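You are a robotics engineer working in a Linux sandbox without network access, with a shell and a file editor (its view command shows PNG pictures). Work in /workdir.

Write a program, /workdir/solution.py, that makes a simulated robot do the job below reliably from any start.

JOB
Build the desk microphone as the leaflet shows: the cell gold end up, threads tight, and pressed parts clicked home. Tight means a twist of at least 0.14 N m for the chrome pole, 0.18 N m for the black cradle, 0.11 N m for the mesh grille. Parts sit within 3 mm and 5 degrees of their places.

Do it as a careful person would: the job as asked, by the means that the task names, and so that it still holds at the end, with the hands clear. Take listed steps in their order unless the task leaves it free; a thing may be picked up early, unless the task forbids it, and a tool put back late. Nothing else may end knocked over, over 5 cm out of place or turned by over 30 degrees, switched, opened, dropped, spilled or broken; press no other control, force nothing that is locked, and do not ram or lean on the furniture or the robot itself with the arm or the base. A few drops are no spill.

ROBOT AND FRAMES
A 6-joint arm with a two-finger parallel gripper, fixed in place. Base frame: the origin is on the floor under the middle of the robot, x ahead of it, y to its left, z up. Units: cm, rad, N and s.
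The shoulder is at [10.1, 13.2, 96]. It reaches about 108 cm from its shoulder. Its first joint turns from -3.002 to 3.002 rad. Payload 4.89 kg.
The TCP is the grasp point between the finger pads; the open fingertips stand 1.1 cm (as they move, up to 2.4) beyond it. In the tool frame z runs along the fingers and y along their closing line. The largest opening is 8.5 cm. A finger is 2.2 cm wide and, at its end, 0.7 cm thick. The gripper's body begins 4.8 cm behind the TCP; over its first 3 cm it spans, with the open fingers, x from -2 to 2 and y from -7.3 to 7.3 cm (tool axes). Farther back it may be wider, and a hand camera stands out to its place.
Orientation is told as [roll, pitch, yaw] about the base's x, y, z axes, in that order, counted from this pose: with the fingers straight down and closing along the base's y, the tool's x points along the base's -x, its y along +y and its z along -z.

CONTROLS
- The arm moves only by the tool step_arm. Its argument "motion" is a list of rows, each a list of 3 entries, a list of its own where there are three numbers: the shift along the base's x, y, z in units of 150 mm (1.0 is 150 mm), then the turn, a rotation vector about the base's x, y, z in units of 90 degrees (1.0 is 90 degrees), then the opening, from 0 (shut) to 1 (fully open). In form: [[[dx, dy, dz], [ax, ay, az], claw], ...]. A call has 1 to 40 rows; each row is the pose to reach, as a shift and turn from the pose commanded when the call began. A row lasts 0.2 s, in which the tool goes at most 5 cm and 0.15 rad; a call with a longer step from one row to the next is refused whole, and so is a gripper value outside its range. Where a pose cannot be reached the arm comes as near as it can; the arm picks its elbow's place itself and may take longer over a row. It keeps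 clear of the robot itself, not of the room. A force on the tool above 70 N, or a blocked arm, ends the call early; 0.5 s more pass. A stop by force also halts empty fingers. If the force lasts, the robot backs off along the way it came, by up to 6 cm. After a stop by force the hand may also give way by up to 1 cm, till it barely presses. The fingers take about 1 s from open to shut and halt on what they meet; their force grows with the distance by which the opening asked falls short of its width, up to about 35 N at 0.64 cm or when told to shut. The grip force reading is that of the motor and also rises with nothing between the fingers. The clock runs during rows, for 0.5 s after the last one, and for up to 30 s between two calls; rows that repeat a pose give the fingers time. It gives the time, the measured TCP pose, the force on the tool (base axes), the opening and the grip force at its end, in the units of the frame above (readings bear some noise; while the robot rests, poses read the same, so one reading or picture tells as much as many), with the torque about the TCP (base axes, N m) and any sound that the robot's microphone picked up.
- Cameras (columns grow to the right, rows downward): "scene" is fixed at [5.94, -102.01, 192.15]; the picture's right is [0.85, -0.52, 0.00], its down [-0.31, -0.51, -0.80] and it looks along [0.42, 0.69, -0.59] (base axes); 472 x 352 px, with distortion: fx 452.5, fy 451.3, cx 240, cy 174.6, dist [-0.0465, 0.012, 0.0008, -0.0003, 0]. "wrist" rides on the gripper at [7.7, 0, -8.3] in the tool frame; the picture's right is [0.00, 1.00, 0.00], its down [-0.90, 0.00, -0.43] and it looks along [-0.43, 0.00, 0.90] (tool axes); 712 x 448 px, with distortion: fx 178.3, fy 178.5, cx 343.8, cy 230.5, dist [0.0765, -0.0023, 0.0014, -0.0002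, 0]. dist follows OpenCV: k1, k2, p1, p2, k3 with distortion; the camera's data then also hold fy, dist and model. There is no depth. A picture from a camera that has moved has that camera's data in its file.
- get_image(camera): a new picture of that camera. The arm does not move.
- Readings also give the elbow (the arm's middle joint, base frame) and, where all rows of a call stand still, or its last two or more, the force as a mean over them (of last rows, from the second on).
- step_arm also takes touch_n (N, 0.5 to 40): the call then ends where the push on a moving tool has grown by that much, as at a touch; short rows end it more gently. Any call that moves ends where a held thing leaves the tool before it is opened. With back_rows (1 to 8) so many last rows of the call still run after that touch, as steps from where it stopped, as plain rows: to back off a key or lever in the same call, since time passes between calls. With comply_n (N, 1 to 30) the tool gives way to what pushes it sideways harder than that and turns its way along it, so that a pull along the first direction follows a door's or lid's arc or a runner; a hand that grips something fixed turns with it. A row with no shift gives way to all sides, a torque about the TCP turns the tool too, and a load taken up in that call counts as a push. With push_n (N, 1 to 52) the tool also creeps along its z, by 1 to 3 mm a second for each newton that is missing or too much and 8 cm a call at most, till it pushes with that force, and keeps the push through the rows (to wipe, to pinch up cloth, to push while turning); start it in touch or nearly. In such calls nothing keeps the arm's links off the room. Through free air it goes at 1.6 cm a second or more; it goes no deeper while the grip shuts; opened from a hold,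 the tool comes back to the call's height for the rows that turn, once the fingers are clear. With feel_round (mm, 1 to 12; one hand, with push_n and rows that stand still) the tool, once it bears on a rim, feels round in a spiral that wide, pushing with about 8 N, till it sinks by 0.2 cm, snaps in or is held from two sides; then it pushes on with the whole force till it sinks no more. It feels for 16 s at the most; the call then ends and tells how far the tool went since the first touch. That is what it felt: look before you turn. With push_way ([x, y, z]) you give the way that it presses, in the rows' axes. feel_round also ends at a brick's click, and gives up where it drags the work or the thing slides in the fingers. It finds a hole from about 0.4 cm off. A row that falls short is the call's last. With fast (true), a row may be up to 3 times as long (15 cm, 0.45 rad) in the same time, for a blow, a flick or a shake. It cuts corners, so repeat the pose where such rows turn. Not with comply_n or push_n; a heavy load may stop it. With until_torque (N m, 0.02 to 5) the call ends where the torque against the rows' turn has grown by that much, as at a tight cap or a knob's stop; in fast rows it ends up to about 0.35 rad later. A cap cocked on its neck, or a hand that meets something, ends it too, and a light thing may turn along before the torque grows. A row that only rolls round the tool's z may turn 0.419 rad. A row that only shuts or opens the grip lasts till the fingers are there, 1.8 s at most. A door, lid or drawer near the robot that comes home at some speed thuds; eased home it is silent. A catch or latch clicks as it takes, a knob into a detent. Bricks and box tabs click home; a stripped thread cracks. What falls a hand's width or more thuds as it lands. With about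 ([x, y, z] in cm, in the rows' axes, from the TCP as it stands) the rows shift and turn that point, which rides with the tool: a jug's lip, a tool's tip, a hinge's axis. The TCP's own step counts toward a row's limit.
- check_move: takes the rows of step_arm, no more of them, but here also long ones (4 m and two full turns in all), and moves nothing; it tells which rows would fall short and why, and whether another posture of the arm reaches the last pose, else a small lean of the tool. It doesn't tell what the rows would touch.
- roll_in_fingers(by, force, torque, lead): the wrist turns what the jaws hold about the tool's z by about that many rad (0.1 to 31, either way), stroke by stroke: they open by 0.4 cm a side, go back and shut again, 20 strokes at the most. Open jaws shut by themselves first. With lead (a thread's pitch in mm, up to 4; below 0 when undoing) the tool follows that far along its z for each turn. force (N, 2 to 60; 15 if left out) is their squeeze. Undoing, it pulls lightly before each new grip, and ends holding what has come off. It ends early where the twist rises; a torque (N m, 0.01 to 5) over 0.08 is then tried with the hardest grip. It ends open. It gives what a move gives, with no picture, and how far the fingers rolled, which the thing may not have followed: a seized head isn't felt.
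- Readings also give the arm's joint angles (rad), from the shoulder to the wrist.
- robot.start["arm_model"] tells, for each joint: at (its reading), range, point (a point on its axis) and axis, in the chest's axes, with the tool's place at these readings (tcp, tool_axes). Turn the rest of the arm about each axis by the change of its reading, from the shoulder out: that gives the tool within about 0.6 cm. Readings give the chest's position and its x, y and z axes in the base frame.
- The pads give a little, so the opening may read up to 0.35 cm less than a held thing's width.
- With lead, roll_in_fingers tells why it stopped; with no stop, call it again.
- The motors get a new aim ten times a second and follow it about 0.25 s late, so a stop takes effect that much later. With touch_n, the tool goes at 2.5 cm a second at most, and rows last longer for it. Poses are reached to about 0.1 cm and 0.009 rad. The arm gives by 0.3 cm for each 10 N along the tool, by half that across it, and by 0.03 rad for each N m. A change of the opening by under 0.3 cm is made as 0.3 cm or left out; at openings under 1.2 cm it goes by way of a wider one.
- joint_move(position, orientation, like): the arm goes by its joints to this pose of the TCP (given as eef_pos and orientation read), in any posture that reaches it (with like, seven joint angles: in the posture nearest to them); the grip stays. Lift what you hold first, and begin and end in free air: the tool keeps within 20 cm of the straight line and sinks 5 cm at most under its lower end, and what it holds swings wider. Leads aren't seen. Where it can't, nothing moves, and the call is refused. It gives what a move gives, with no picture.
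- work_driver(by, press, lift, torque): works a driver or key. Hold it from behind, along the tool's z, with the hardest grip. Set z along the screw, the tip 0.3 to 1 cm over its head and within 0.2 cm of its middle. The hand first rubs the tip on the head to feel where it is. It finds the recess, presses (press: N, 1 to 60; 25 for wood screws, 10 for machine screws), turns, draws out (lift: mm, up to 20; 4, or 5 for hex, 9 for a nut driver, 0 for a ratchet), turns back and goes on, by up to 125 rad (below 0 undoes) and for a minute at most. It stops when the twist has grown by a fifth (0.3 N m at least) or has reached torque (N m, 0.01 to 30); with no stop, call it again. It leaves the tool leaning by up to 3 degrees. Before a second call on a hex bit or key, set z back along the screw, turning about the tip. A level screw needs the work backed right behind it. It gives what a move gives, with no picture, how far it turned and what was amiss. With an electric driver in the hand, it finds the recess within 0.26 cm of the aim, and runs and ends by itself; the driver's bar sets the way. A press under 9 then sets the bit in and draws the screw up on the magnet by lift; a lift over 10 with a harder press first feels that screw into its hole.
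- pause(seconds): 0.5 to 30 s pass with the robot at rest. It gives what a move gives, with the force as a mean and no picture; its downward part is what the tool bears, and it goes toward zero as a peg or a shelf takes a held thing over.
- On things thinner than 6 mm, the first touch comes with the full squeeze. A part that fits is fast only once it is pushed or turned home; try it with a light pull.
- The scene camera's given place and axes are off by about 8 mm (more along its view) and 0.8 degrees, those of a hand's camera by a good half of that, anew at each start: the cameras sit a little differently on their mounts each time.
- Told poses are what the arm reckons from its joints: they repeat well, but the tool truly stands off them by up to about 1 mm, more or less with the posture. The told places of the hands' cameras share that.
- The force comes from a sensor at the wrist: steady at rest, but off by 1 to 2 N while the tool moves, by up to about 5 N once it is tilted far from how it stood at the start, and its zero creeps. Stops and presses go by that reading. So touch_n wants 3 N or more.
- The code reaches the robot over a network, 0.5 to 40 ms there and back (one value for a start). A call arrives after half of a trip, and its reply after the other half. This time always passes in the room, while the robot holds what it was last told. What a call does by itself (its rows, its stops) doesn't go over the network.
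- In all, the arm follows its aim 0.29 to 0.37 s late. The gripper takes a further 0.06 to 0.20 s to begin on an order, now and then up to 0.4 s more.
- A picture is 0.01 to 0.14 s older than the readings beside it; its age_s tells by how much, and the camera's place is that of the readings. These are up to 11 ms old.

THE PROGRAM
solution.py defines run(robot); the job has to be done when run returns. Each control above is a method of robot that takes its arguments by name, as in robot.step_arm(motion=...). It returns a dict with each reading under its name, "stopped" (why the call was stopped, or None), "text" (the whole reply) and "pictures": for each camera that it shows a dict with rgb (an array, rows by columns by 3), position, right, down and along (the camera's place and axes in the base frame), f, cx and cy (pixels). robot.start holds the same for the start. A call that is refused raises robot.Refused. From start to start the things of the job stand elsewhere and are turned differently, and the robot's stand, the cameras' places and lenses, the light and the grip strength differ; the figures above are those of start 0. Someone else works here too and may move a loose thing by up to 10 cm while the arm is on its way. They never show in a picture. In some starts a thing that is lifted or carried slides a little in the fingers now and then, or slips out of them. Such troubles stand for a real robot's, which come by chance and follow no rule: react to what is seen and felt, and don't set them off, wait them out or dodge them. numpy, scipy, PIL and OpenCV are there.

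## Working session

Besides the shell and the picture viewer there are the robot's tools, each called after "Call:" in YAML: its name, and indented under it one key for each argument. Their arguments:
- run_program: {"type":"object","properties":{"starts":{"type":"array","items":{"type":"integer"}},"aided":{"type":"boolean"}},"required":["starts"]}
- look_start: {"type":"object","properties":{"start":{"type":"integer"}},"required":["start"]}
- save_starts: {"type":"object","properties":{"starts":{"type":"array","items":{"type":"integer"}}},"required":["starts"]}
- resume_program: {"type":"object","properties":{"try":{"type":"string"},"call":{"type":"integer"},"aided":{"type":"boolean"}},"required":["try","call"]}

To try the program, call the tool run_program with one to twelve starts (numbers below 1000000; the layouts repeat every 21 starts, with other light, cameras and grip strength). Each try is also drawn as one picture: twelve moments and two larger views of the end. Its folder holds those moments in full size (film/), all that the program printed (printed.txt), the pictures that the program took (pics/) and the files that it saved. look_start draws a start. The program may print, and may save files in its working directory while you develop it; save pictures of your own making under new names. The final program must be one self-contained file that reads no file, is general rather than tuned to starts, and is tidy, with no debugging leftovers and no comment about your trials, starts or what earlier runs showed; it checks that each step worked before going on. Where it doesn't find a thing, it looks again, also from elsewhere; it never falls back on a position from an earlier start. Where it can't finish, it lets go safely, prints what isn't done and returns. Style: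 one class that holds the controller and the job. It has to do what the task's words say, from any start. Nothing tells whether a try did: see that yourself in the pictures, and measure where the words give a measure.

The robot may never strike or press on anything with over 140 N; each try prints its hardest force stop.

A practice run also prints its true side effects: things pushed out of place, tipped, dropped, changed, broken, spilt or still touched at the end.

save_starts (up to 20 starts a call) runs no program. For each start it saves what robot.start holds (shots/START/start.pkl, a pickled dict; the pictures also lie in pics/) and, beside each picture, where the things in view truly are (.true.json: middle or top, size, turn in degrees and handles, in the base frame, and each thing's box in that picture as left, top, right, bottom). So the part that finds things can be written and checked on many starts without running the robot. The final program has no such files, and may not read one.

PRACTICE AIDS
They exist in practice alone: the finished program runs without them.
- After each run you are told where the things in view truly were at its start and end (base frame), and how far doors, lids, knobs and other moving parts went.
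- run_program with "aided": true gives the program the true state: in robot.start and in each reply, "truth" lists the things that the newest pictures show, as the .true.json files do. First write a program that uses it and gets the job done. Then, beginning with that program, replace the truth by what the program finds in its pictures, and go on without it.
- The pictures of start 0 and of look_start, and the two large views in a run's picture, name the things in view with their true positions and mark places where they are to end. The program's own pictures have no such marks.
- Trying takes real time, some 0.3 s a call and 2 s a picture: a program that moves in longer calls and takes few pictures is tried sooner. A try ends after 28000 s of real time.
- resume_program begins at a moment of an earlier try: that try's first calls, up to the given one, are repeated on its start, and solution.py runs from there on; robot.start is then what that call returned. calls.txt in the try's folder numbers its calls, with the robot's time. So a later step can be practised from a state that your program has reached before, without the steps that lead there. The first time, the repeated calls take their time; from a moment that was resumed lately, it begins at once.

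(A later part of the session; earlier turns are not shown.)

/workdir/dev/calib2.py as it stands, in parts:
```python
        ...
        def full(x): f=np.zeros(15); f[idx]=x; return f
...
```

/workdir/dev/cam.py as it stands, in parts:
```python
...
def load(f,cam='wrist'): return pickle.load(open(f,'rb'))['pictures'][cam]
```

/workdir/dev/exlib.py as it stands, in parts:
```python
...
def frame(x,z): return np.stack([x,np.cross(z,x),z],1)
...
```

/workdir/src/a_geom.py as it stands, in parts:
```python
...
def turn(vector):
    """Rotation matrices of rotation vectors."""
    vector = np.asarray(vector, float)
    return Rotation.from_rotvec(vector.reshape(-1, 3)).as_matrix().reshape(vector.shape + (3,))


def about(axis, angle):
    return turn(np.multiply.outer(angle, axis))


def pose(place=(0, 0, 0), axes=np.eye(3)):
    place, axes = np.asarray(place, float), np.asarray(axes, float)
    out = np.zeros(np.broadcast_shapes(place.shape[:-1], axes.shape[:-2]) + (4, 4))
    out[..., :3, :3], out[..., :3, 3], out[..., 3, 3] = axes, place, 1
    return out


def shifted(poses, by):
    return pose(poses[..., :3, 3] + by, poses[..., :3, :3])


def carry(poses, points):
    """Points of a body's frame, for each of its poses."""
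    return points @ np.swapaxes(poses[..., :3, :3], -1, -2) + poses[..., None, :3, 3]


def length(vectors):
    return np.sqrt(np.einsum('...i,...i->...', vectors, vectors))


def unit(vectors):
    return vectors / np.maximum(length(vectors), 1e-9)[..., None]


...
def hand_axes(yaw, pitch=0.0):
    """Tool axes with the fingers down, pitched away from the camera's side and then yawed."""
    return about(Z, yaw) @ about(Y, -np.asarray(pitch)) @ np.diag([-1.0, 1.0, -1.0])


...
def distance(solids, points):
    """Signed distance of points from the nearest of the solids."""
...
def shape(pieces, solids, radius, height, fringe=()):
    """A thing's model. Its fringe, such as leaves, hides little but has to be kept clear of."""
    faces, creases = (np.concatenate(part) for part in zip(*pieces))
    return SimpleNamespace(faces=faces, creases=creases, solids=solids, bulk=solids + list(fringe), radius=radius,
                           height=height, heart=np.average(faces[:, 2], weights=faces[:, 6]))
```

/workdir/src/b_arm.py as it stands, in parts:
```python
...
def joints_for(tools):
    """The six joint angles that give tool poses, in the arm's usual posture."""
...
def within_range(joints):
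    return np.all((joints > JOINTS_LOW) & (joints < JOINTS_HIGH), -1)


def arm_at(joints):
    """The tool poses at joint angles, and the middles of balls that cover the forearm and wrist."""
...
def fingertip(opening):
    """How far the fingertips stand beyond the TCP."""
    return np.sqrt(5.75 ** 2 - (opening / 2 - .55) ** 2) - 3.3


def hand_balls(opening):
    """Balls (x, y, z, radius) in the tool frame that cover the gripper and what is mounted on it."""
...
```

```bash
cd /workdir; tail -60 solution.py | cut -c1-230; grep -h -o "stopped[^|]*" runs/0*/printed.txt | sed 's/[0-9.]\+/N/g' | sort | uniq -c | sort -rn | head -12 | cut -c1-260
```

```text
        if any(n in t['name'] for n in names): print('   ',t['name'],t['centre'],'yaw',t['yaw'],'tilt',t['tilt'],t['foot_top_z'],{k:v for k,v in t.items() if k not in('name','centre','yaw','tilt','foot_top_z','size')})
    return r
def dirv(a): return np.array([np.cos(np.radians(a)),np.sin(np.radians(a)),0])
def where(a,name):
    r=a.r.get_image(camera='wrist')
    for t in r['truth']:
        if name in t['name']: print('   ',t['name'],t['centre'],t['yaw'],t['tilt'],t['foot_top_z']); return np.array(t['centre'])
import numpy as np
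SH=np.array([6.,0,96.]); UP,FORE,SIDE,LINK,HAND=42.5,39.2,13.4,10.0,24.2
def ik(p,R):
    p=np.atleast_2d(p); R=R.reshape(-1,3,3); z=R[:,:,2]
    W=p-HAND*z-SH
    rho=np.hypot(W[:,0],W[:,1])
    q1=np.arctan2(W[:,1],W[:,0])-np.arcsin(np.clip(SIDE/rho,-1,1))
    e=np.stack([np.cos(q1),np.sin(q1),0*q1],1); n=np.stack([-np.sin(q1),np.cos(q1),0*q1],1)
    u=np.cross(z,n); u/=np.linalg.norm(u,axis=1,keepdims=True)
    W1=W-LINK*u; a=(W1*e).sum(1); h=W1[:,2]; d=np.hypot(a,h)
    c=np.clip((d*d-UP**2-FORE**2)/(2*UP*FORE),-1,1); q3=np.arccos(c)
    q2=np.arctan2(a,h)-np.arctan2(FORE*np.sin(q3),UP+FORE*c)
    q4=q2+q3-np.arctan2((u*e).sum(1),u[:,2])+np.pi/2
    q5=np.arccos((z*n).sum(1))
    q6=np.arctan2((R[:,:,1]*u).sum(1),-(R[:,:,0]*u).sum(1))
    return np.stack([q1,q2,q3,q4,q5,q6],1),d
def fk(q):
    q=np.atleast_2d(q); q1,q2,q3,q4,q5,q6=[q[:,i,None] for i in range(6)]; up=np.array([0,0,1.])
    e=np.concatenate([np.cos(q1),np.sin(q1),0*q1],1); n=np.cross(up,e)
    d=lambda a: np.sin(a)*e+np.cos(a)*up
    u=d(q2+q3-q4+np.pi/2); z=np.cos(q5)*n+np.sin(q5)*np.cross(n,u); w=np.cross(z,u)
    p=SH+UP*d(q2)+FORE*d(q2+q3)+SIDE*n+LINK*u+HAND*z
    return p,np.stack([-np.sin(q6)*w-np.cos(q6)*u,np.sin(q6)*u-np.cos(q6)*w,z],2)
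def goj(a,p,R):
    a.sync(); qa=ik(a.p,a.R)[0][0]; qb=ik(np.array(p,float),R)[0][0]; n=int(max(np.abs(qb-qa).sum()/0.12,np.linalg.norm(a.p-p)/3))+1
    P,Rs=fk(qa+np.linspace(0,1,n+1)[1:,None]*(qb-qa))
    for i in range(0,n,18):
        rows=[[list((x-a.p)/15),list(Rot.from_matrix(M@a.R.T).as_rotvec()/(np.pi/2)),a.g] for x,M in zip(P[i:i+18],Rs[i:i+18])]
        a.last=a.r.step_arm(motion=rows+rows[-1:]*3); a.p=P[i:i+18][-1]; a.R=Rs[i:i+18][-1]
        if a.last['stopped']: print('goj',a.last['stopped'])
import pickle, time
class Rec:
    """dev only: logs every reply"""
    def __init__(s,r):
        s.r=r; s.start=r.start; s.Refused=r.Refused; s.log=[('start',{},r.start)]
    def __getattr__(s,n):
        f=getattr(s.r,n)
        def g(**kw):
            o=f(**kw); s.log.append((n,kw,o)); return o
        return g
    def save(s): pickle.dump(s.log,open('log.pkl','wb'))
def run(robot):
    robot=Rec(robot); a=Arm(robot); s=np.sqrt(.5)
    try:
        S=np.array([78.45,-17.4]); a.go([S[0],S[1],112],down(91),3/8.5); a.go([S[0],S[1],109]); a.pic('over'); a.go([S[0],S[1],103.0],touch_n=4); say('g',grip(a,0)); tru(a,'shield','block'); a.pic('held')
        say('lift',a.go(a.p+[0,0,4],step=1)); tru(a,'shield','block'); a.pic('lifted')
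        a.go([78.0,8,107],down(-7),step=2); a.go([77.94,10.39,106.0],step=1); tru(a,'shield','base'); a.pic('hover')
        say('touch',a.go([77.94,10.39,103],step=.15,touch_n=4)); tru(a,'shield'); a.pic('touch')
        for f in (6,10,14,18,22):
            r=a.go(hold=6,push_n=f); say('p%d'%f,r); tru(a,'shield')
            if 'heard' in r['text']: break
        say('unload',a.go(hold=8,push_n=1)); grip(a,3); a.go(a.p+[0,0,5]); tru(a,'shield','base')
    finally: robot.save()
     14 stopped in row N: touch
      7 stopped in row N: the force on the tool changed by as much as was asked; the commanded pose now lies on the row's line, as far along as the tool got
      4 stopped: the twist at the wrist rose to the torque asked for
      2 stopped', 'time_s', 'eef_pos', 'orientation', 'contact_force', 'mean force', 'wrist_torque', 'opening', 'grip_force', 'joint angles', 'elbow', 'chest position', 'chest axes', 'fingers rolled', 'strokes', 'pictures'])
      1 stopped', 'text', 'time_s', 'eef_pos', 'orientation', 'contact_force', 'wrist_torque', 'opening', 'grip_force', 'joint angles', 'elbow', "joints allow a turn about the tool's z of", 'chest position', 'chest axes', 'truth', 'pictures']) dict_keys([])
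      1 stopped', 'text', 'taken', 'truth', 'pictures'])
      1 stopped in row N: the held thing left the tool; the commanded pose is now the measured one
      1 stopped in row N: the arm was blocked (forearm on something outside); the commanded pose is now the measured one
```

```bash
cd /workdir; ls runs; for r in runs/01[2-6]*; do echo == $r; grep -E "torque|snap|twist|stroke" $r/printed.txt | cut -c1-260 | head -8; done; ls runs/021_start3; grep -l until_torque runs/*/calls.txt
```

```text
002_start1
004_start2
005_start2
007_start17
008_start0
008_start1
008_start2
008_start3
008_start4
008_start5
008_start6
008_start7
008_start8
008_start9
009_start10
009_start11
009_start12
009_start13
009_start14
009_start15
009_start16
009_start18
009_start19
009_start20
010_start3
011_start3
012_start3
013_start3
014_start3
015_start3
016_start3
017_start3
018_start3
019_start3
020_start3
021_start3
== runs/012_start3
roll t112 [78.6, 15.81, 87.55] [0.007, -0.012, -2.625] F [-0.1, 0.3, -0.1] T [-0.04, 0.0, 0.02] w 3.26 0.0 mean force: [-0.23, 0.19, -0.28] | fingers rolled: 18.326 | strokes: 7
dict_keys(['stopped', 'time_s', 'eef_pos', 'orientation', 'contact_force', 'mean force', 'wrist_torque', 'opening', 'grip_force', 'joint angles', 'elbow', 'chest position', 'chest axes', 'fingers rolled', 'strokes', 'pictures'])
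roll t146 [78.68, 15.83, 87.48] [-0.005, -0.002, 0.283] F [0.0, 0.3, -0.1] T [-0.04, -0.02, 0.01] w 3.37 0.0 mean force: [-0.11, -0.11, -0.13] | fingers rolled: 4.014 | strokes: 4 | stopped: the twist at the wrist rose to the torque asked for
dict_keys(['stopped', 'time_s', 'eef_pos', 'orientation', 'contact_force', 'mean force', 'wrist_torque', 'opening', 'grip_force', 'joint angles', 'elbow', 'chest position', 'chest axes', 'fingers rolled', 'strokes', 'pictures'])
== runs/013_start3
roll t259 [78.58, 15.77, 93.73] [0.008, -0.012, -2.62] F [-0.5, 0.3, -0.4] T [-0.03, -0.08, 0.01] w 6.97 0.0 mean force: [-0.45, 0.26, -0.42] | fingers rolled: 18.326 | strokes: 7
roll t320 [78.68, 15.84, 93.6] [-0.016, 0.007, 0.183] F [-0.7, 0.5, -0.2] T [-0.07, -0.12, 0.0] w 6.83 0.0 mean force: [-0.62, 0.36, -0.34] | fingers rolled: 9.46 | strokes: 6 | stopped: the twist at the wrist rose to the torque asked for
== runs/014_start3
== runs/015_start3
roll t259 [78.61, 15.78, 93.48] [0.002, 0.0, -2.625] F [-0.2, 0.2, -0.5] T [-0.02, -0.04, 0.01] w 7.07 0.1 mean force: [-0.24, 0.17, -0.56] | fingers rolled: 18.326 | strokes: 7
roll t307 [78.62, 15.77, 93.59] [0.014, -0.003, -0.094] F [-0.6, 0.2, -0.3] T [-0.03, -0.09, 0.0] w 7.07 0.0 mean force: [-0.6, 0.26, -0.29] | fingers rolled: 6.72 | strokes: 5 | stopped: the twist at the wrist rose to the torque asked for
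== runs/016_start3
p20 t376 [78.6, 15.8, 97.22] [-0.002, -0.003, -0.005] F [-4.5, 0.3, 18.7] T [-0.11, -0.11, 0.01] w 3.81 34.8 mean force: [-3.89, -0.1, 17.29] | heard: snap
calls.txt
film
film.png
held.pkl
hover.pkl
lifted.pkl
log.pkl
over.pkl
pics
printed.txt
solution.py
touch.pkl
```

```bash
cd /workdir; python - <<'E'
import pickle,glob,numpy as np
for f in sorted(glob.glob('runs/01*/log.pkl')):
    L=pickle.load(open(f,'rb'))
    for n,kw,o in L:
        if 'until_torque' in kw or n=='roll_in_fingers':
            m=kw.get('motion'); print(f[5:8],n,{k:v for k,v in kw.items() if k!='motion'},m and (len(m),np.round(m[-1][0],4),np.round(m[-1][1],2)),'->',o['eef_pos'],o['orientation'][2],o['contact_force'],o['wrist_torque'],str(o['stopped'])[:60])
E
```

```text
012 step_arm {'push_n': 8, 'until_torque': 0.2} (6, array([0., 0., 0.]), array([ 0.  ,  0.  , -0.76])) -> [78.61, 15.8, 88.29] -1.197 [1.4, 1.4, 7.4] [0.01, 0.13, 0.04] None
012 step_arm {'push_n': 8, 'until_torque': 0.2} (6, array([0., 0., 0.]), array([-0.  , -0.  , -0.76])) -> [78.66, 15.82, 88.25] -2.398 [1.6, 1.7, 5.3] [-0.04, 0.02, 0.03] None
012 roll_in_fingers {'by': 20, 'force': 20, 'torque': 0.2, 'lead': 1.5} None -> [78.6, 15.81, 87.55] -2.625 [-0.1, 0.3, -0.1] [-0.04, 0.0, 0.02] None
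012 roll_in_fingers {'by': 20, 'force': 20, 'torque': 0.2, 'lead': 1.5} None -> [78.68, 15.83, 87.48] 0.283 [0.0, 0.3, -0.1] [-0.04, -0.02, 0.01] the twist at the wrist rose to the torque asked for
013 roll_in_fingers {'by': 20, 'force': 20, 'torque': 0.25, 'lead': 1.5} None -> [78.58, 15.77, 93.73] -2.62 [-0.5, 0.3, -0.4] [-0.03, -0.08, 0.01] None
013 roll_in_fingers {'by': 20, 'force': 20, 'torque': 0.25, 'lead': 1.5} None -> [78.68, 15.84, 93.6] 0.183 [-0.7, 0.5, -0.2] [-0.07, -0.12, 0.0] the twist at the wrist rose to the torque asked for
014 step_arm {'push_n': 15, 'until_torque': 0.27} (9, array([0., 0., 0.]), array([ 0.  , -0.  , -1.67])) -> [78.64, 15.81, 93.57] -2.618 [-0.2, 1.2, 15.0] [0.09, 0.11, 0.04] None
014 step_arm {'push_n': 15, 'until_torque': 0.27} (9, array([0., 0., 0.]), array([-0.  , -0.  , -1.67])) -> [78.67, 15.84, 92.73] -2.619 [-0.5, 1.1, 14.6] [-0.01, 0.11, 0.03] None
014 step_arm {'push_n': 15, 'until_torque': 0.27} (9, array([0., 0., 0.]), array([-0.  , -0.  , -1.67])) -> [78.7, 15.85, 91.9] -2.616 [4.4, 3.8, 14.5] [-0.02, 0.2, 0.04] None
014 step_arm {'push_n': 15, 'until_torque': 0.27} (9, array([0., 0., 0.]), array([-0.  , -0.  , -1.67])) -> [78.84, 15.91, 91.01] -2.622 [13.3, 6.9, 13.8] [-0.04, 0.25, 0.06] None
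014 step_arm {'push_n': 15, 'until_torque': 0.27} (9, array([0., 0., 0.]), array([-0.  , -0.  , -1.67])) -> [78.65, 15.58, 90.15] -2.615 [16.2, 0.2, 15.6] [-0.12, 0.55, 0.02] None
014 step_arm {'push_n': 15, 'until_torque': 0.27} (9, array([0., 0., 0.]), array([-0.  , -0.  , -1.67])) -> [78.61, 15.52, 89.44] -2.618 [13.8, -5.3, 13.4] [0.01, 0.37, 0.07] None
014 step_arm {'push_n': 15, 'until_torque': 0.27} (9, array([0., 0., 0.]), array([-0.  , -0.  , -1.67])) -> [78.58, 15.7, 89.3] -2.618 [11.4, -9.2, 16.2] [-0.04, 0.32, 0.09] None
014 step_arm {'push_n': 15, 'until_torque': 0.27} (9, array([0., 0., 0.]), array([-0.  , -0.  , -1.67])) -> [78.59, 15.72, 89.28] -2.623 [11.8, -9.6, 15.4] [0.05, 0.41, 0.09] None
014 step_arm {'push_n': 15, 'until_torque': 0.27} (9, array([0., 0., 0.]), array([ 0.02,  0.  , -1.66])) -> [78.53, 15.65, 89.22] -2.618 [10.6, -1.4, 12.7] [-0.2, 0.43, 0.04] None
014 step_arm {'push_n': 15, 'until_torque': 0.27} (9, array([0., 0., 0.]), array([-0.  , -0.  , -1.67])) -> [78.54, 15.71, 89.21] -2.616 [5.5, -4.5, 13.6] [-0.21, 0.09, 0.06] None
014 step_arm {'push_n': 15, 'until_torque': 0.27} (9, array([0., 0., 0.]), array([-0.  , -0.  , -1.67])) -> [78.51, 15.74, 89.2] -2.618 [3.3, -6.0, 12.5] [-0.18, 0.0, 0.07] None
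014 step_arm {'push_n': 15, 'until_torque': 0.27} (9, array([0., 0., 0.]), array([-0.  , -0.  , -1.67])) -> [78.56, 15.93, 89.19] -2.618 [0.6, -1.7, 13.2] [-0.37, 0.19, 0.06] None
014 step_arm {'push_n': 15, 'until_torque': 0.27} (9, array([0., 0., 0.]), array([-0.  , -0.  , -1.67])) -> [78.55, 15.93, 89.19] -2.613 [-0.7, 1.6, 14.5] [-0.28, -0.02, 0.03] None
014 step_arm {'push_n': 15, 'until_torque': 0.27} (9, array([0., 0., 0.]), array([-0.  , -0.  , -1.67])) -> [78.52, 15.92, 89.21] -2.623 [-1.2, 4.0, 13.3] [-0.25, 0.25, 0.03] None
015 roll_in_fingers {'by': 31, 'force': 20, 'torque': 0.1, 'lead': 1.5} None -> [78.61, 15.78, 93.48] -2.625 [-0.2, 0.2, -0.5] [-0.02, -0.04, 0.01] None
015 roll_in_fingers {'by': 31, 'force': 20, 'torque': 0.1, 'lead': 1.5} None -> [78.62, 15.77, 93.59] -0.094 [-0.6, 0.2, -0.3] [-0.03, -0.09, 0.0] the twist at the wrist rose to the torque asked for
019 roll_in_fingers {'by': 31, 'force': 20, 'torque': 0.07, 'lead': 1.5} None -> [78.64, 15.8, 101.2] -2.627 [-1.0, -0.2, -0.5] [0.03, -0.15, 0.02] None
019 roll_in_fingers {'by': 31, 'force': 20, 'torque': 0.07, 'lead': 1.5} None -> [78.61, 15.81, 101.29] 0.934 [-0.8, 0.1, -0.6] [-0.03, -0.11, 0.01] the twist at the wrist rose to the torque asked for
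```

```bash
cd /workdir; df -h . | tail -1; du -sh runs data shots; cat > src/e_plan.py <<'E'


# ---------------------------------------------------------------- planning

OPEN = 8.5


def room(tools, opening, solids, load=(), floor=.15):
    """The least clearance of arm, hand and load from the solids at each tool pose; negative where it won't do.

    The load is a list of points in the tool frame. Balls grow with their distance from the fingers.
    """
    tools = np.asarray(tools)
    joints, hand = joints_for(tools), hand_balls(opening)
    balls = np.r_[hand + np.outer(np.maximum(length(hand[:, :3]) - 5, 0), [0, 0, 0, .05]), np.c_[np.reshape(load, (-1, 3)), np.zeros(len(load))]]
    usable = within_range(joints) & (np.min(tools[..., 2, :3] @ balls[:len(hand), :3].T - balls[:len(hand), 3], -1) + tools[..., 2, 3] > TABLE + floor)
    arm = arm_at(joints[usable])[1]
    points = np.concatenate([carry(tools[usable], balls[:, :3]), arm], -2)
    gaps = distance(solids, points) - np.r_[balls[:, 3], np.full(arm.shape[-2], ARM_RADIUS + 1)]
    result = np.full(usable.shape, -9.0)
    result[usable] = np.minimum(np.minimum(gaps.min(-1), arm[..., 2].min(-1) - TABLE - ARM_RADIUS - 1), points[..., 2].min(-1) - TABLE + 9 * (floor < .5))
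    return result


def rotation_between(start, end):
    return Rotation.from_matrix(np.reshape(end[..., :3, :3] @ np.swapaxes(start[..., :3, :3], -1, -2), (-1, 3, 3))).as_rotvec()


def straight(start, end, step, angle_step=.12):
    """Poses at even steps along a line, the end included."""
    shift, swing = end[:3, 3] - start[:3, 3], rotation_between(start, end)[0]
    count = int(max(length(shift) / step, length(swing) / angle_step)) + 1
    share = np.arange(1, count + 1)[:, None] / count
    return pose(start[:3, 3] + share * shift, turn(share * swing) @ start[:3, :3])


def through(stations):
    """Tool poses, a row's step apart, as the joints go evenly from station to station."""
    poses = []
    for start, end in zip(stations, stations[1:]):
        fine = arm_at(np.linspace(start, end, 9))[0]
        steps = max(length(np.diff(fine[:, :3, 3], axis=0)).max() / 2.5, length(rotation_between(fine[:-1], fine[1:])).max() / .125)
        poses.extend(arm_at(np.linspace(start, end, int(8 * steps) + 2)[1:])[0])
    return np.array(poses)


def route(start, goal, clearance):
    """A clear way between tool poses, as low and direct as can be, or None."""
    rng, ends = np.random.default_rng(0), np.array([start, goal])
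    inward = unit((SHOULDER - ends[:, :3, 3]) * [1, 1, 0])
    rise = ends[:, 2, 3].max() - ends[:, 2, 3]

    def detours():
        yield []
        for back, up in sorted(product((0, 6, 14, 24), (0, 3, 7, 12, 18, 25, 32)), key=lambda way: 2 * way[0] + way[1]):
            yield joints_for(shifted(ends, np.outer(rise + up, Z) + back * inward))
        for _ in range(250):
            up = rng.uniform(0, 25)
            lifted = joints_for(shifted(ends, np.outer(rng.uniform(0, up, 2), Z) + rng.uniform(-1, 8, (2, 1)) * inward))
            between = shifted(arm_at(lifted[0] + rng.random(6) * (lifted[1] - lifted[0]))[0], up * Z + rng.uniform(0, 20) * inward[0])
            yield lifted[0], joints_for(between), lifted[1]

    at_ends, best, best_gap = clearance(ends), None, -9
    for count, stations in enumerate(detours()):
        if not all(map(within_range, stations)):
            continue
        poses = through([joints_for(start), *stations, joints_for(goal)])
        away = length(poses[:, None, :3, 3] - ends[:, :3, 3])
        gaps, ramp = clearance(poses), np.min(at_ends + .2 * away, 1)
        if np.all(gaps > np.minimum(ramp - .25, 2)):
            return poses
        if np.min(gaps - np.minimum(ramp - .25, .4)) > best_gap:
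            best, best_gap = poses, np.min(gaps - np.minimum(ramp - .25, .4))
        if count > 60 and best_gap > .3:
            break
    return best if best_gap > 0 else None


def grasp(part, pitch, height, depth):
    """The tool's pose in a part's frame with the fingertips so deep past that height of its axis."""
    axes = hand_axes(0, pitch)
    return pose(height * Z + (depth - fingertip(part.width)) * axes[:, 2], axes)


def contact(part, tool):
    """How long a stretch of the part lies between the pads."""
    points = carry(np.linalg.inv(tool), np.outer(np.arange(*part.stretch, .05), Z)) - fingertip(part.width) * Z
    return .05 * np.sum((abs(points[:, 0]) < PAD_HALF_WIDTH) & (points[:, 2] < 0) & (points[:, 2] > -PAD_LENGTH))


def spins(count):
    return pose(0 * Z, about(Z, np.arange(count) * 2 * np.pi / count))


def upright(at):
    return at[..., 2, 2] > .95
E
```

```text
/dev/vda        252G  2.4G   79G   3% /
697M	runs
217M	data
84M	shots
```

```bash
cd /workdir; ls; ls src dev data runs; wc -l src/*.py; cat src/a_geom.py
```

```text
data
dev
pics
runs
shots
solution.py
src
start0
tab.py
data:
fix.pkl
looks.pkl
poses.pkl
survey0.pkl
survey1.pkl
survey10.pkl
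survey11.pkl
survey12.pkl
survey13.pkl
survey14.pkl
survey15.pkl
survey16.pkl
survey17.pkl
survey18.pkl
survey19.pkl
survey2.pkl
survey20.pkl
survey3.pkl
survey4.pkl
survey5.pkl
survey6.pkl
survey7.pkl
survey8.pkl
survey9.pkl

dev:
calib.py
calib2.py
cam.py
chk_fing.py
dv.py
ex1.py
ex2.py
ex3.py
exlib.py
kin.py
lay.py
learn.py
mont.py
p1.py
p2.py
rec.py
side.py
t1.py
t10.py
t11.py
t12.py
t13.py
t2.py
t3.py
t4.py
t5.py
t6.py
t7.py
t8.py
t9.py
top.py
vis.py

runs:
002_start1
004_start2
005_start2
007_start17
008_start0
008_start1
008_start2
008_start3
008_start4
008_start5
008_start6
008_start7
008_start8
008_start9
009_start10
009_start11
009_start12
009_start13
009_start14
009_start15
009_start16
009_start18
009_start19
009_start20
010_start3
011_start3
012_start3
013_start3
014_start3
015_start3
016_start3
017_start3
018_start3
019_start3
020_start3
021_start3

src:
a_geom.py
b_arm.py
b_shapes.py
c_cam.py
d_fit.py
e_plan.py
  138 src/a_geom.py
   71 src/b_arm.py
   83 src/b_shapes.py
   90 src/c_cam.py
  204 src/d_fit.py
   96 src/e_plan.py
  682 total
"""Builds the desk microphone. Lengths are in cm, angles in rad, forces in N, twists in N m.

A pose is a 4 x 4 matrix in the base frame. A part's own frame has its origin in the middle of the
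part's foot and z along its axis, pointing up in the finished microphone.
"""
from itertools import product
from types import SimpleNamespace

import cv2
import numpy as np
from scipy.optimize import least_squares
from scipy.spatial.transform import Rotation

X, Y, Z = np.eye(3)
TABLE = 80.0
DEGREE = np.pi / 180


# ---------------------------------------------------------------- poses

def turn(vector):
    """Rotation matrices of rotation vectors."""
    vector = np.asarray(vector, float)
    return Rotation.from_rotvec(vector.reshape(-1, 3)).as_matrix().reshape(vector.shape + (3,))


def about(axis, angle):
    return turn(np.multiply.outer(angle, axis))


def pose(place=(0, 0, 0), axes=np.eye(3)):
    place, axes = np.asarray(place, float), np.asarray(axes, float)
    out = np.zeros(np.broadcast_shapes(place.shape[:-1], axes.shape[:-2]) + (4, 4))
    out[..., :3, :3], out[..., :3, 3], out[..., 3, 3] = axes, place, 1
    return out


def shifted(poses, by):
    return pose(poses[..., :3, 3] + by, poses[..., :3, :3])


def carry(poses, points):
    """Points of a body's frame, for each of its poses."""
    return points @ np.swapaxes(poses[..., :3, :3], -1, -2) + poses[..., None, :3, 3]


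def length(vectors):
    return np.sqrt(np.einsum('...i,...i->...', vectors, vectors))


def unit(vectors):
    return vectors / np.maximum(length(vectors), 1e-9)[..., None]


def heading(vector):
    return np.arctan2(vector[..., 1], vector[..., 0])


def wrapped(angle, period=2 * np.pi):
    return (angle + period / 2) % period - period / 2


def hand_axes(yaw, pitch=0.0):
    """Tool axes with the fingers down, pitched away from the camera's side and then yawed."""
    return about(Z, yaw) @ about(Y, -np.asarray(pitch)) @ np.diag([-1.0, 1.0, -1.0])


# ---------------------------------------------------------------- shapes

def lathe(profile, sides=24, stretch=(1, 1), at=np.eye(4), step=0.4):
    """Samples of the faces and creases of a turned shape, or with four sides of a box.

    The profile lists (radius, height, finish of the band up to the next entry) from the middle of
    the foot round to the middle of the top.
    """
    angle = (np.arange(sides + 1) + 0.5) * 2 * np.pi / sides
    rim = np.stack([np.cos(angle) * stretch[0], np.sin(angle) * stretch[1], 0 * angle], 1)
    rim *= np.sqrt(2) if sides == 4 else 1
    rings = carry(at, np.array([rim * max(r, 1e-3) + Z * z for r, z, _ in profile]))
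    normals = unit(np.cross(rings[1:, 1:] - rings[:-1, :-1], rings[1:, :-1] - rings[:-1, 1:]))
    faces, creases = [], []

    def spread(size):
        count = int(np.ceil(size / step))
        return (np.arange(count)[:, None] + 0.5) / count

    def crease(a, b, normal, other, sharp):
        along = spread(length(b - a))
        creases.extend([*point, *unit(b - a), *normal, *other, length(b - a) / len(along), sharp]
                       for point in a + along * (b - a))

    for i, j in product(range(len(profile) - 1), range(sides)):
        a, b, c, d = rings[i, j], rings[i, j + 1], rings[i + 1, j], rings[i + 1, j + 1]
        normal, finish = normals[i, j], profile[i][2]
        rows = spread(length(c + d - a - b) / 2)
        for left, right in zip(a + rows * (c - a), b + rows * (d - b)):
            along = spread(length(right - left))
            area = length(np.cross(right - left, c - a)) / len(rows) / len(along)
            if finish != 'any':
                faces.extend([*point, *normal, area, FINISHES.index(finish)] for point in left + along * (right - left))
        crease(a, c, normal, normals[i, j - 1], normal @ normals[i, j - 1] < .5)
        if i:
            crease(a, b, normal, normals[i - 1, j], finish != profile[i - 1][2] and (finish != 'any' or length(normal - normals[i - 1, j]) > .1))
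    return np.array(faces), np.array(creases)


def solid(middle, radius, half_height, half_width=None):
    """A cylinder along z, or with a half width a box, as a coarse stand-in for clearances."""
    return (middle if np.ndim(middle) == 2 else pose(middle)), radius, half_width, half_height


def distance(solids, points):
    """Signed distance of points from the nearest of the solids."""
    nearest = np.full(points.shape[:-1], 99.0)
    for at, radius, half_width, half_height in solids:
        local = np.abs((points - at[:3, 3]) @ at[:3, :3])
        if half_width is None:
            gaps = np.hypot(local[..., 0], local[..., 1]) - radius, local[..., 2] - half_height
        else:
            gaps = local[..., 0] - radius, local[..., 1] - half_width, local[..., 2] - half_height
        outside = np.sqrt(sum(np.maximum(gap, 0) ** 2 for gap in gaps))
        nearest = np.minimum(nearest, outside + np.minimum(np.maximum.reduce(gaps), 0))
    return nearest


def placed(solids, at):
    return [(at @ own, *sizes) for own, *sizes in solids]


def column(radius, low, high, x=0.0):
    return solid((x, 0, (low + high) / 2), radius, (high - low) / 2)


def shape(pieces, solids, radius, height, fringe=()):
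    """A thing's model. Its fringe, such as leaves, hides little but has to be kept clear of."""
    faces, creases = (np.concatenate(part) for part in zip(*pieces))
    return SimpleNamespace(faces=faces, creases=creases, solids=solids, bulk=solids + list(fringe), radius=radius,
                           height=height, heart=np.average(faces[:, 2], weights=faces[:, 6]))
```

```bash
cd /workdir; cat src/b_arm.py src/b_shapes.py
```

```text
# ---------------------------------------------------------------- the arm

SHOULDER = np.array([6.0, 0.0, 96.0])
UPPER_ARM, FOREARM, OFFSET, WRIST, HAND = 42.5, 39.2, 13.4, 10.0, 24.2
JOINTS_LOW = np.array([-2.9, -1.55, 0.2, -1.05, 0.25, -2.9])
JOINTS_HIGH = np.array([2.9, 1.85, 2.75, 4.65, 2.89, 2.9])
PAD_HALF_WIDTH, PAD_LENGTH = 1.1, 3.75


def arm_plane(first_joint):
    out = np.stack([np.cos(first_joint), np.sin(first_joint), 0 * first_joint], -1)
    return out, np.cross(Z, out)


def joints_for(tools):
    """The six joint angles that give tool poses, in the arm's usual posture."""
    fingers = tools[..., :3, 2]
    wrist = tools[..., :3, 3] - HAND * fingers - SHOULDER
    first = heading(wrist) - np.arcsin(np.minimum(OFFSET / np.maximum(length(wrist[..., :2]), 1e-6), 1))
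    out, left = arm_plane(first)
    link = unit(np.cross(fingers, left))
    end = wrist - WRIST * link
    ahead, above = np.sum(end * out, -1), end[..., 2]
    elbow = np.arccos(np.clip((ahead ** 2 + above ** 2 - UPPER_ARM ** 2 - FOREARM ** 2) / (2 * UPPER_ARM * FOREARM), -1, 1))
    lift = np.arctan2(ahead, above) - np.arctan2(FOREARM * np.sin(elbow), UPPER_ARM + FOREARM * np.cos(elbow))
    bend = lift + elbow - np.arctan2(np.sum(link * out, -1), link[..., 2]) + np.pi / 2
    swing = np.arccos(np.clip(np.sum(fingers * left, -1), -1, 1))
    roll = np.arctan2(np.sum(tools[..., :3, 1] * link, -1), -np.sum(tools[..., :3, 0] * link, -1))
    return np.stack([first, lift, elbow, bend, swing, roll], -1)


def within_range(joints):
    return np.all((joints > JOINTS_LOW) & (joints < JOINTS_HIGH), -1)


def arm_at(joints):
    """The tool poses at joint angles, and the middles of balls that cover the forearm and wrist."""
    out, left = arm_plane(joints[..., 0])
    lift, elbow, bend, swing, roll = (joints[..., k, None] for k in range(1, 6))
    upper, fore, link = (np.sin(a) * out + np.cos(a) * Z for a in (lift, lift + elbow, lift + elbow - bend + np.pi / 2))
    fingers = np.cos(swing) * left + np.sin(swing) * np.cross(left, link)
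    across = np.cross(fingers, link)
    end = SHOULDER + UPPER_ARM * upper + FOREARM * fore
    wrist = end + OFFSET * left + WRIST * link
    axes = np.stack([-np.sin(roll) * across - np.cos(roll) * link, np.sin(roll) * link - np.cos(roll) * across, fingers], -1)
    balls = ([end + .7 * left - k * fore for k in (3, 6, 9, 12, 16, 20, 24)] + [end + k * left for k in (-1.8, 1, 4, 7, 10)]
             + [wrist - k * link for k in (12, 9, 6, 3)] + [wrist + k * fingers for k in (-2, 1, 4, 7, 10)])
    return pose(wrist + HAND * fingers, axes), np.stack(balls, -2)


ARM_RADIUS = 4.3


def fingertip(opening):
    """How far the fingertips stand beyond the TCP."""
    return np.sqrt(5.75 ** 2 - (opening / 2 - .55) ** 2) - 3.3


def hand_balls(opening):
    """Balls (x, y, z, radius) in the tool frame that cover the gripper and what is mounted on it."""
    tip, pad = fingertip(opening), opening / 2
    finger = [(x, pad + .35, tip - z, .38) for x in (-.75, 0, .75) for z in (.35, 1.1, 1.9, 2.7, 3.4)]
    knuckle, crank = np.array([0, pad + 2.57, tip - 5.1]), np.array([0, 5.7 + opening / 14, -6.35 - .28 * opening])
    finger += [(x, pad + y, tip - z, r) for x in (-.55, .55) for y, z, r in ((.8, 3.4, .75), (1.6, 4.3, .9))]
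    finger += [(*(knuckle + k * (crank - knuckle) + x * X), .85) for k in (0, .33, .66, 1) for x in (-.45, .45)]
    finger += [(x, 1.32 + k * (pad - .55), -7.75 + k * (tip + 3.3), .8) for k in (.25, .5, .75, 1) for x in (-1.25, 1.25)]
    finger += [(0, 4.3, -9, 1.6), (0, 1.6, -8, 2.3), (-4.2, 1.5, -10.3, 2.4)]
    return np.array(finger + [(x, -y, z, r) for x, y, z, r in finger]
                    + [(0, 0, -10, 3.9), (0, 0, -12, 3.9), (5.5, 0, -10.7, 1.4), (8.4, 0, -9.5, 3.0)])


# ---------------------------------------------------------------- the things

# Mean and spread of each finish's brightness, warmth and greenness, in logs relative to the wooden top.
LOOKS = {
    'wood': (-0.02, -0.02, 0.00, 0.14, 0.05, 0.015),
    'black': (-0.83, -0.38, -0.03, 0.21, 0.11, 0.020),
    'chrome': (0.19, -0.36, -0.03, 0.15, 0.06, 0.014),
    'mesh': (-0.08, -0.39, -0.02, 0.14, 0.08, 0.014),
    'satin': (0.07, -0.26, 0.00, 0.12, 0.05, 0.015),
    'white': (0.32, -0.45, -0.02, 0.27, 0.09, 0.016),
    'red': (-0.47, 0.57, -0.25, 0.14, 0.13, 0.059),
    'green': (-0.66, -0.10, 0.32, 0.28, 0.18, 0.132),
    'gold': (-0.22, 0.56, 0.23, 0.15, 0.18, 0.067),
    'blue': (-0.22, -0.76, -0.11, 0.14, 0.20, 0.026),
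    'dark': (-1.81, -0.16, -0.01, 0.41, 0.12, 0.037),
    'grey': (-0.56, -0.40, -0.04, 0.20, 0.11, 0.016),
    'oak': (-0.27, 0.17, 0.03, 0.18, 0.08, 0.020),
    'paper': (0.45, -0.45, -0.02, 0.24, 0.04, 0.013),
    'leaf': (-0.98, -0.20, 0.40, 0.43, 0.12, 0.207),
    'maroon': (-0.37, 0.29, -0.32, 0.16, 0.15, 0.075),
    'mirror': (-0.17, -0.14, 0.00, 0.19, 0.11, 0.020),
    'thread': (-0.10, -0.33, -0.02, 0.20, 0.10, 0.015),
    'any': (-0.30, -0.30, 0.00, 0.70, 0.60, 0.300),
}
FINISHES = list(LOOKS)
METALS = [FINISHES.index(name) for name in ('chrome', 'satin')]


def turned(profile, solids):
    return shape([lathe(profile)], solids, max(band[0] for band in profile), profile[-1][1])


def bare_top(x, y, half_depth, half_width):
    faces, creases = lathe([(1, 0, 'wood'), (0, 0, 'wood')], 4, (half_depth, half_width), pose((x, y, 0)), 1.5)
    return faces, creases[:0]


SOCKET = np.array([5.45, 0.0, 0.0])
DISC = pose((0, 0, 18.7), about(Y, np.pi / 2))
SHEET = pose((-9.65, 0, 0), about(Y, 0.468))
SHAPES = {
    'base': shape([lathe([(0, 0, 'black'), (7, 0, 'black'), (7, .6, 'black'), (2.2, 1.5, 'black'), (1.4, 2.2, 'black'),
                          (.5, 2.2, 'thread'), (.5, 3.4, 'chrome'), (0, 3.4, 'chrome')], 48),
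                   lathe([(.88, .9, 'black'), (.88, 3, 'black'), (.4, 3, 'dark'), (0, 3, 'dark')], 4, at=pose(SOCKET), step=.2)],
                  [column(7, 0, .7), column(4.5, 0, 1.2), column(2.2, 0, 2.2), column(.5, 0, 3.4), solid(SOCKET + 1.5 * Z, .9, 1.5, .9)],
                  radius=7, height=3.4),
    'pole': turned([(0, 0, 'dark'), (.5, 0, 'chrome'), (1.1, 0, 'chrome'), (1.1, 6, 'chrome'), (.5, 6, 'thread'), (.5, 7.9, 'chrome'),
                    (0, 7.9, 'chrome')], [column(1.1, 0, 6), column(.5, 6, 7.9)]),
    'ring': turned([(0, 0, 'any'), (.55, 0, 'red'), (1.6, 0, 'red'), (1.6, .9, 'red'), (.55, .9, 'any'), (0, .9, 'any')],
                   [column(1.6, 0, .9)]),
    'cradle': turned([(0, 0, 'black'), (1.2, 0, 'black'), (1.2, 1.4, 'black'), (2.4, 1.4, 'black'), (2.4, 2.05, 'grey'),
                      (2.4, 2.25, 'black'), (2.4, 3.3, 'grey'), (2.4, 3.5, 'black'), (2.4, 4.05, 'black'),
                      (2.28, 4.2, 'black'), (2.03, 4.2, 'dark'), (0, 4.2, 'dark')],
                     [column(1.2, 0, 1.4), column(2.4, 1.4, 4.2)]),
    'barrel': turned([(0, 0, 'satin'), (1.65, 0, 'satin'), (1.9, .25, 'satin'), (1.9, 5.7, 'blue'), (1.9, 6.3, 'satin'),
                      (1.9, 6.9, 'satin'), (1.6, 6.9, 'satin'), (1.6, 7.7, 'satin'), (1.05, 7.7, 'satin'),
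                      (1.05, 8.6, 'satin'), (.75, 8.6, 'dark'), (0, 8.6, 'dark')],
                     [column(1.9, 0, 6.9), column(1.6, 6.9, 7.7), column(1.05, 7.7, 8.6)]),
    'cell': turned([(0, 0, 'any'), (.7, 0, 'green'), (.7, 3.4, 'gold'), (.7, 4.85, 'gold'), (0, 5, 'gold')],
                   [column(.7, 0, 5)]),
    'capsule': turned([(0, 0, 'any'), (1.4, 0, 'white'), (1.4, 1.9, 'gold'), (1.4, 2.8, 'gold'), (1.25, 2.95, 'gold'),
                       (0, 3, 'gold')], [column(1.4, 0, 3)]),
    'grille': turned([(0, 0, 'dark'), (1.65, 0, 'satin'), (2.1, 0, 'satin'), (2.1, 1, 'mesh'), (2.15, 2, 'mesh'), (2.15, 4.2, 'mesh'),
                      (1.9, 4.75, 'mesh'), (1.2, 5.15, 'mesh'), (0, 5.3, 'mesh')], [column(2.15, 0, 4.6), column(1.5, 4.6, 5.3)]),
    'shield': shape([lathe([(0, 0, 'chrome'), (.35, 0, 'chrome'), (.35, 1.4, 'chrome')], 4, step=.2),
                     lathe([(.35, 1.4, 'black'), (.8, 1.4, 'black'), (.8, 4.9, 'black'), (.3, 4.9, 'black'), (.3, 14.7, 'black')]),
                     lathe([(0, -.38, 'black'), (4, -.38, 'black'), (4, .38, 'black'), (0, .38, 'black')], 48, at=DISC)],
                    [column(.5, 0, 1.4), column(.8, 1.4, 4.9), column(.3, 4.9, 14.7), solid(DISC, 4, .4)],
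                    radius=.8, height=22.7),
    'block': shape([lathe([(1, 0, 'oak'), (1, 2.2, 'oak'), (0, 2.2, 'oak')], 4, (7.5, 2.2))],
                   [solid(1.1 * Z, 7.5, 1.1, 2.2)], radius=7.8, height=2.2),
    'leaflet': shape([lathe([(1, 0, 'paper'), (1, 7, 'any'), (1, 29.7, 'any'), (0, 29.7, 'any')], 4, (.05, 21), SHEET, 1.5),
                      bare_top(-12.65, 0, 3, 21), bare_top(-6, 25, 7, 4), bare_top(-6, -25, 7, 4)],
                     [solid(SHEET @ pose((10, 0, 9.85)), 10, 20, 21)], radius=21, height=26.5),
    'magazines': shape([lathe([(1, 1.5, 'maroon'), (0, 1.5, 'maroon')], 4, (10.3, 13.3), step=1.5)], [solid(.7 * Z, 10.3, .7, 13.3)],
                       radius=13, height=1.5, fringe=[solid(.9 * Z, 12.8, .9, 15.3)]),
    'pen pot': shape([lathe([(0, 0, 'any'), (4, 0, 'black'), (4, .3, 'black'), (0, .3, 'black')], step=.7)], [column(4, 0, .3)],
                     radius=4, height=.3, fringe=[column(4.2, 0, 10), column(4.8, 10, 17.7)]),
    'fern': shape([lathe([(4.3, 0, 'white'), (5.6, 4, 'white'), (5.8, 8, 'leaf'), (0, 16, 'leaf')], step=1)],
                  [column(4.3, 0, 8)], radius=6, height=16, fringe=[column(6.5, 0, 9), column(13, 8, 24)]),
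}
```

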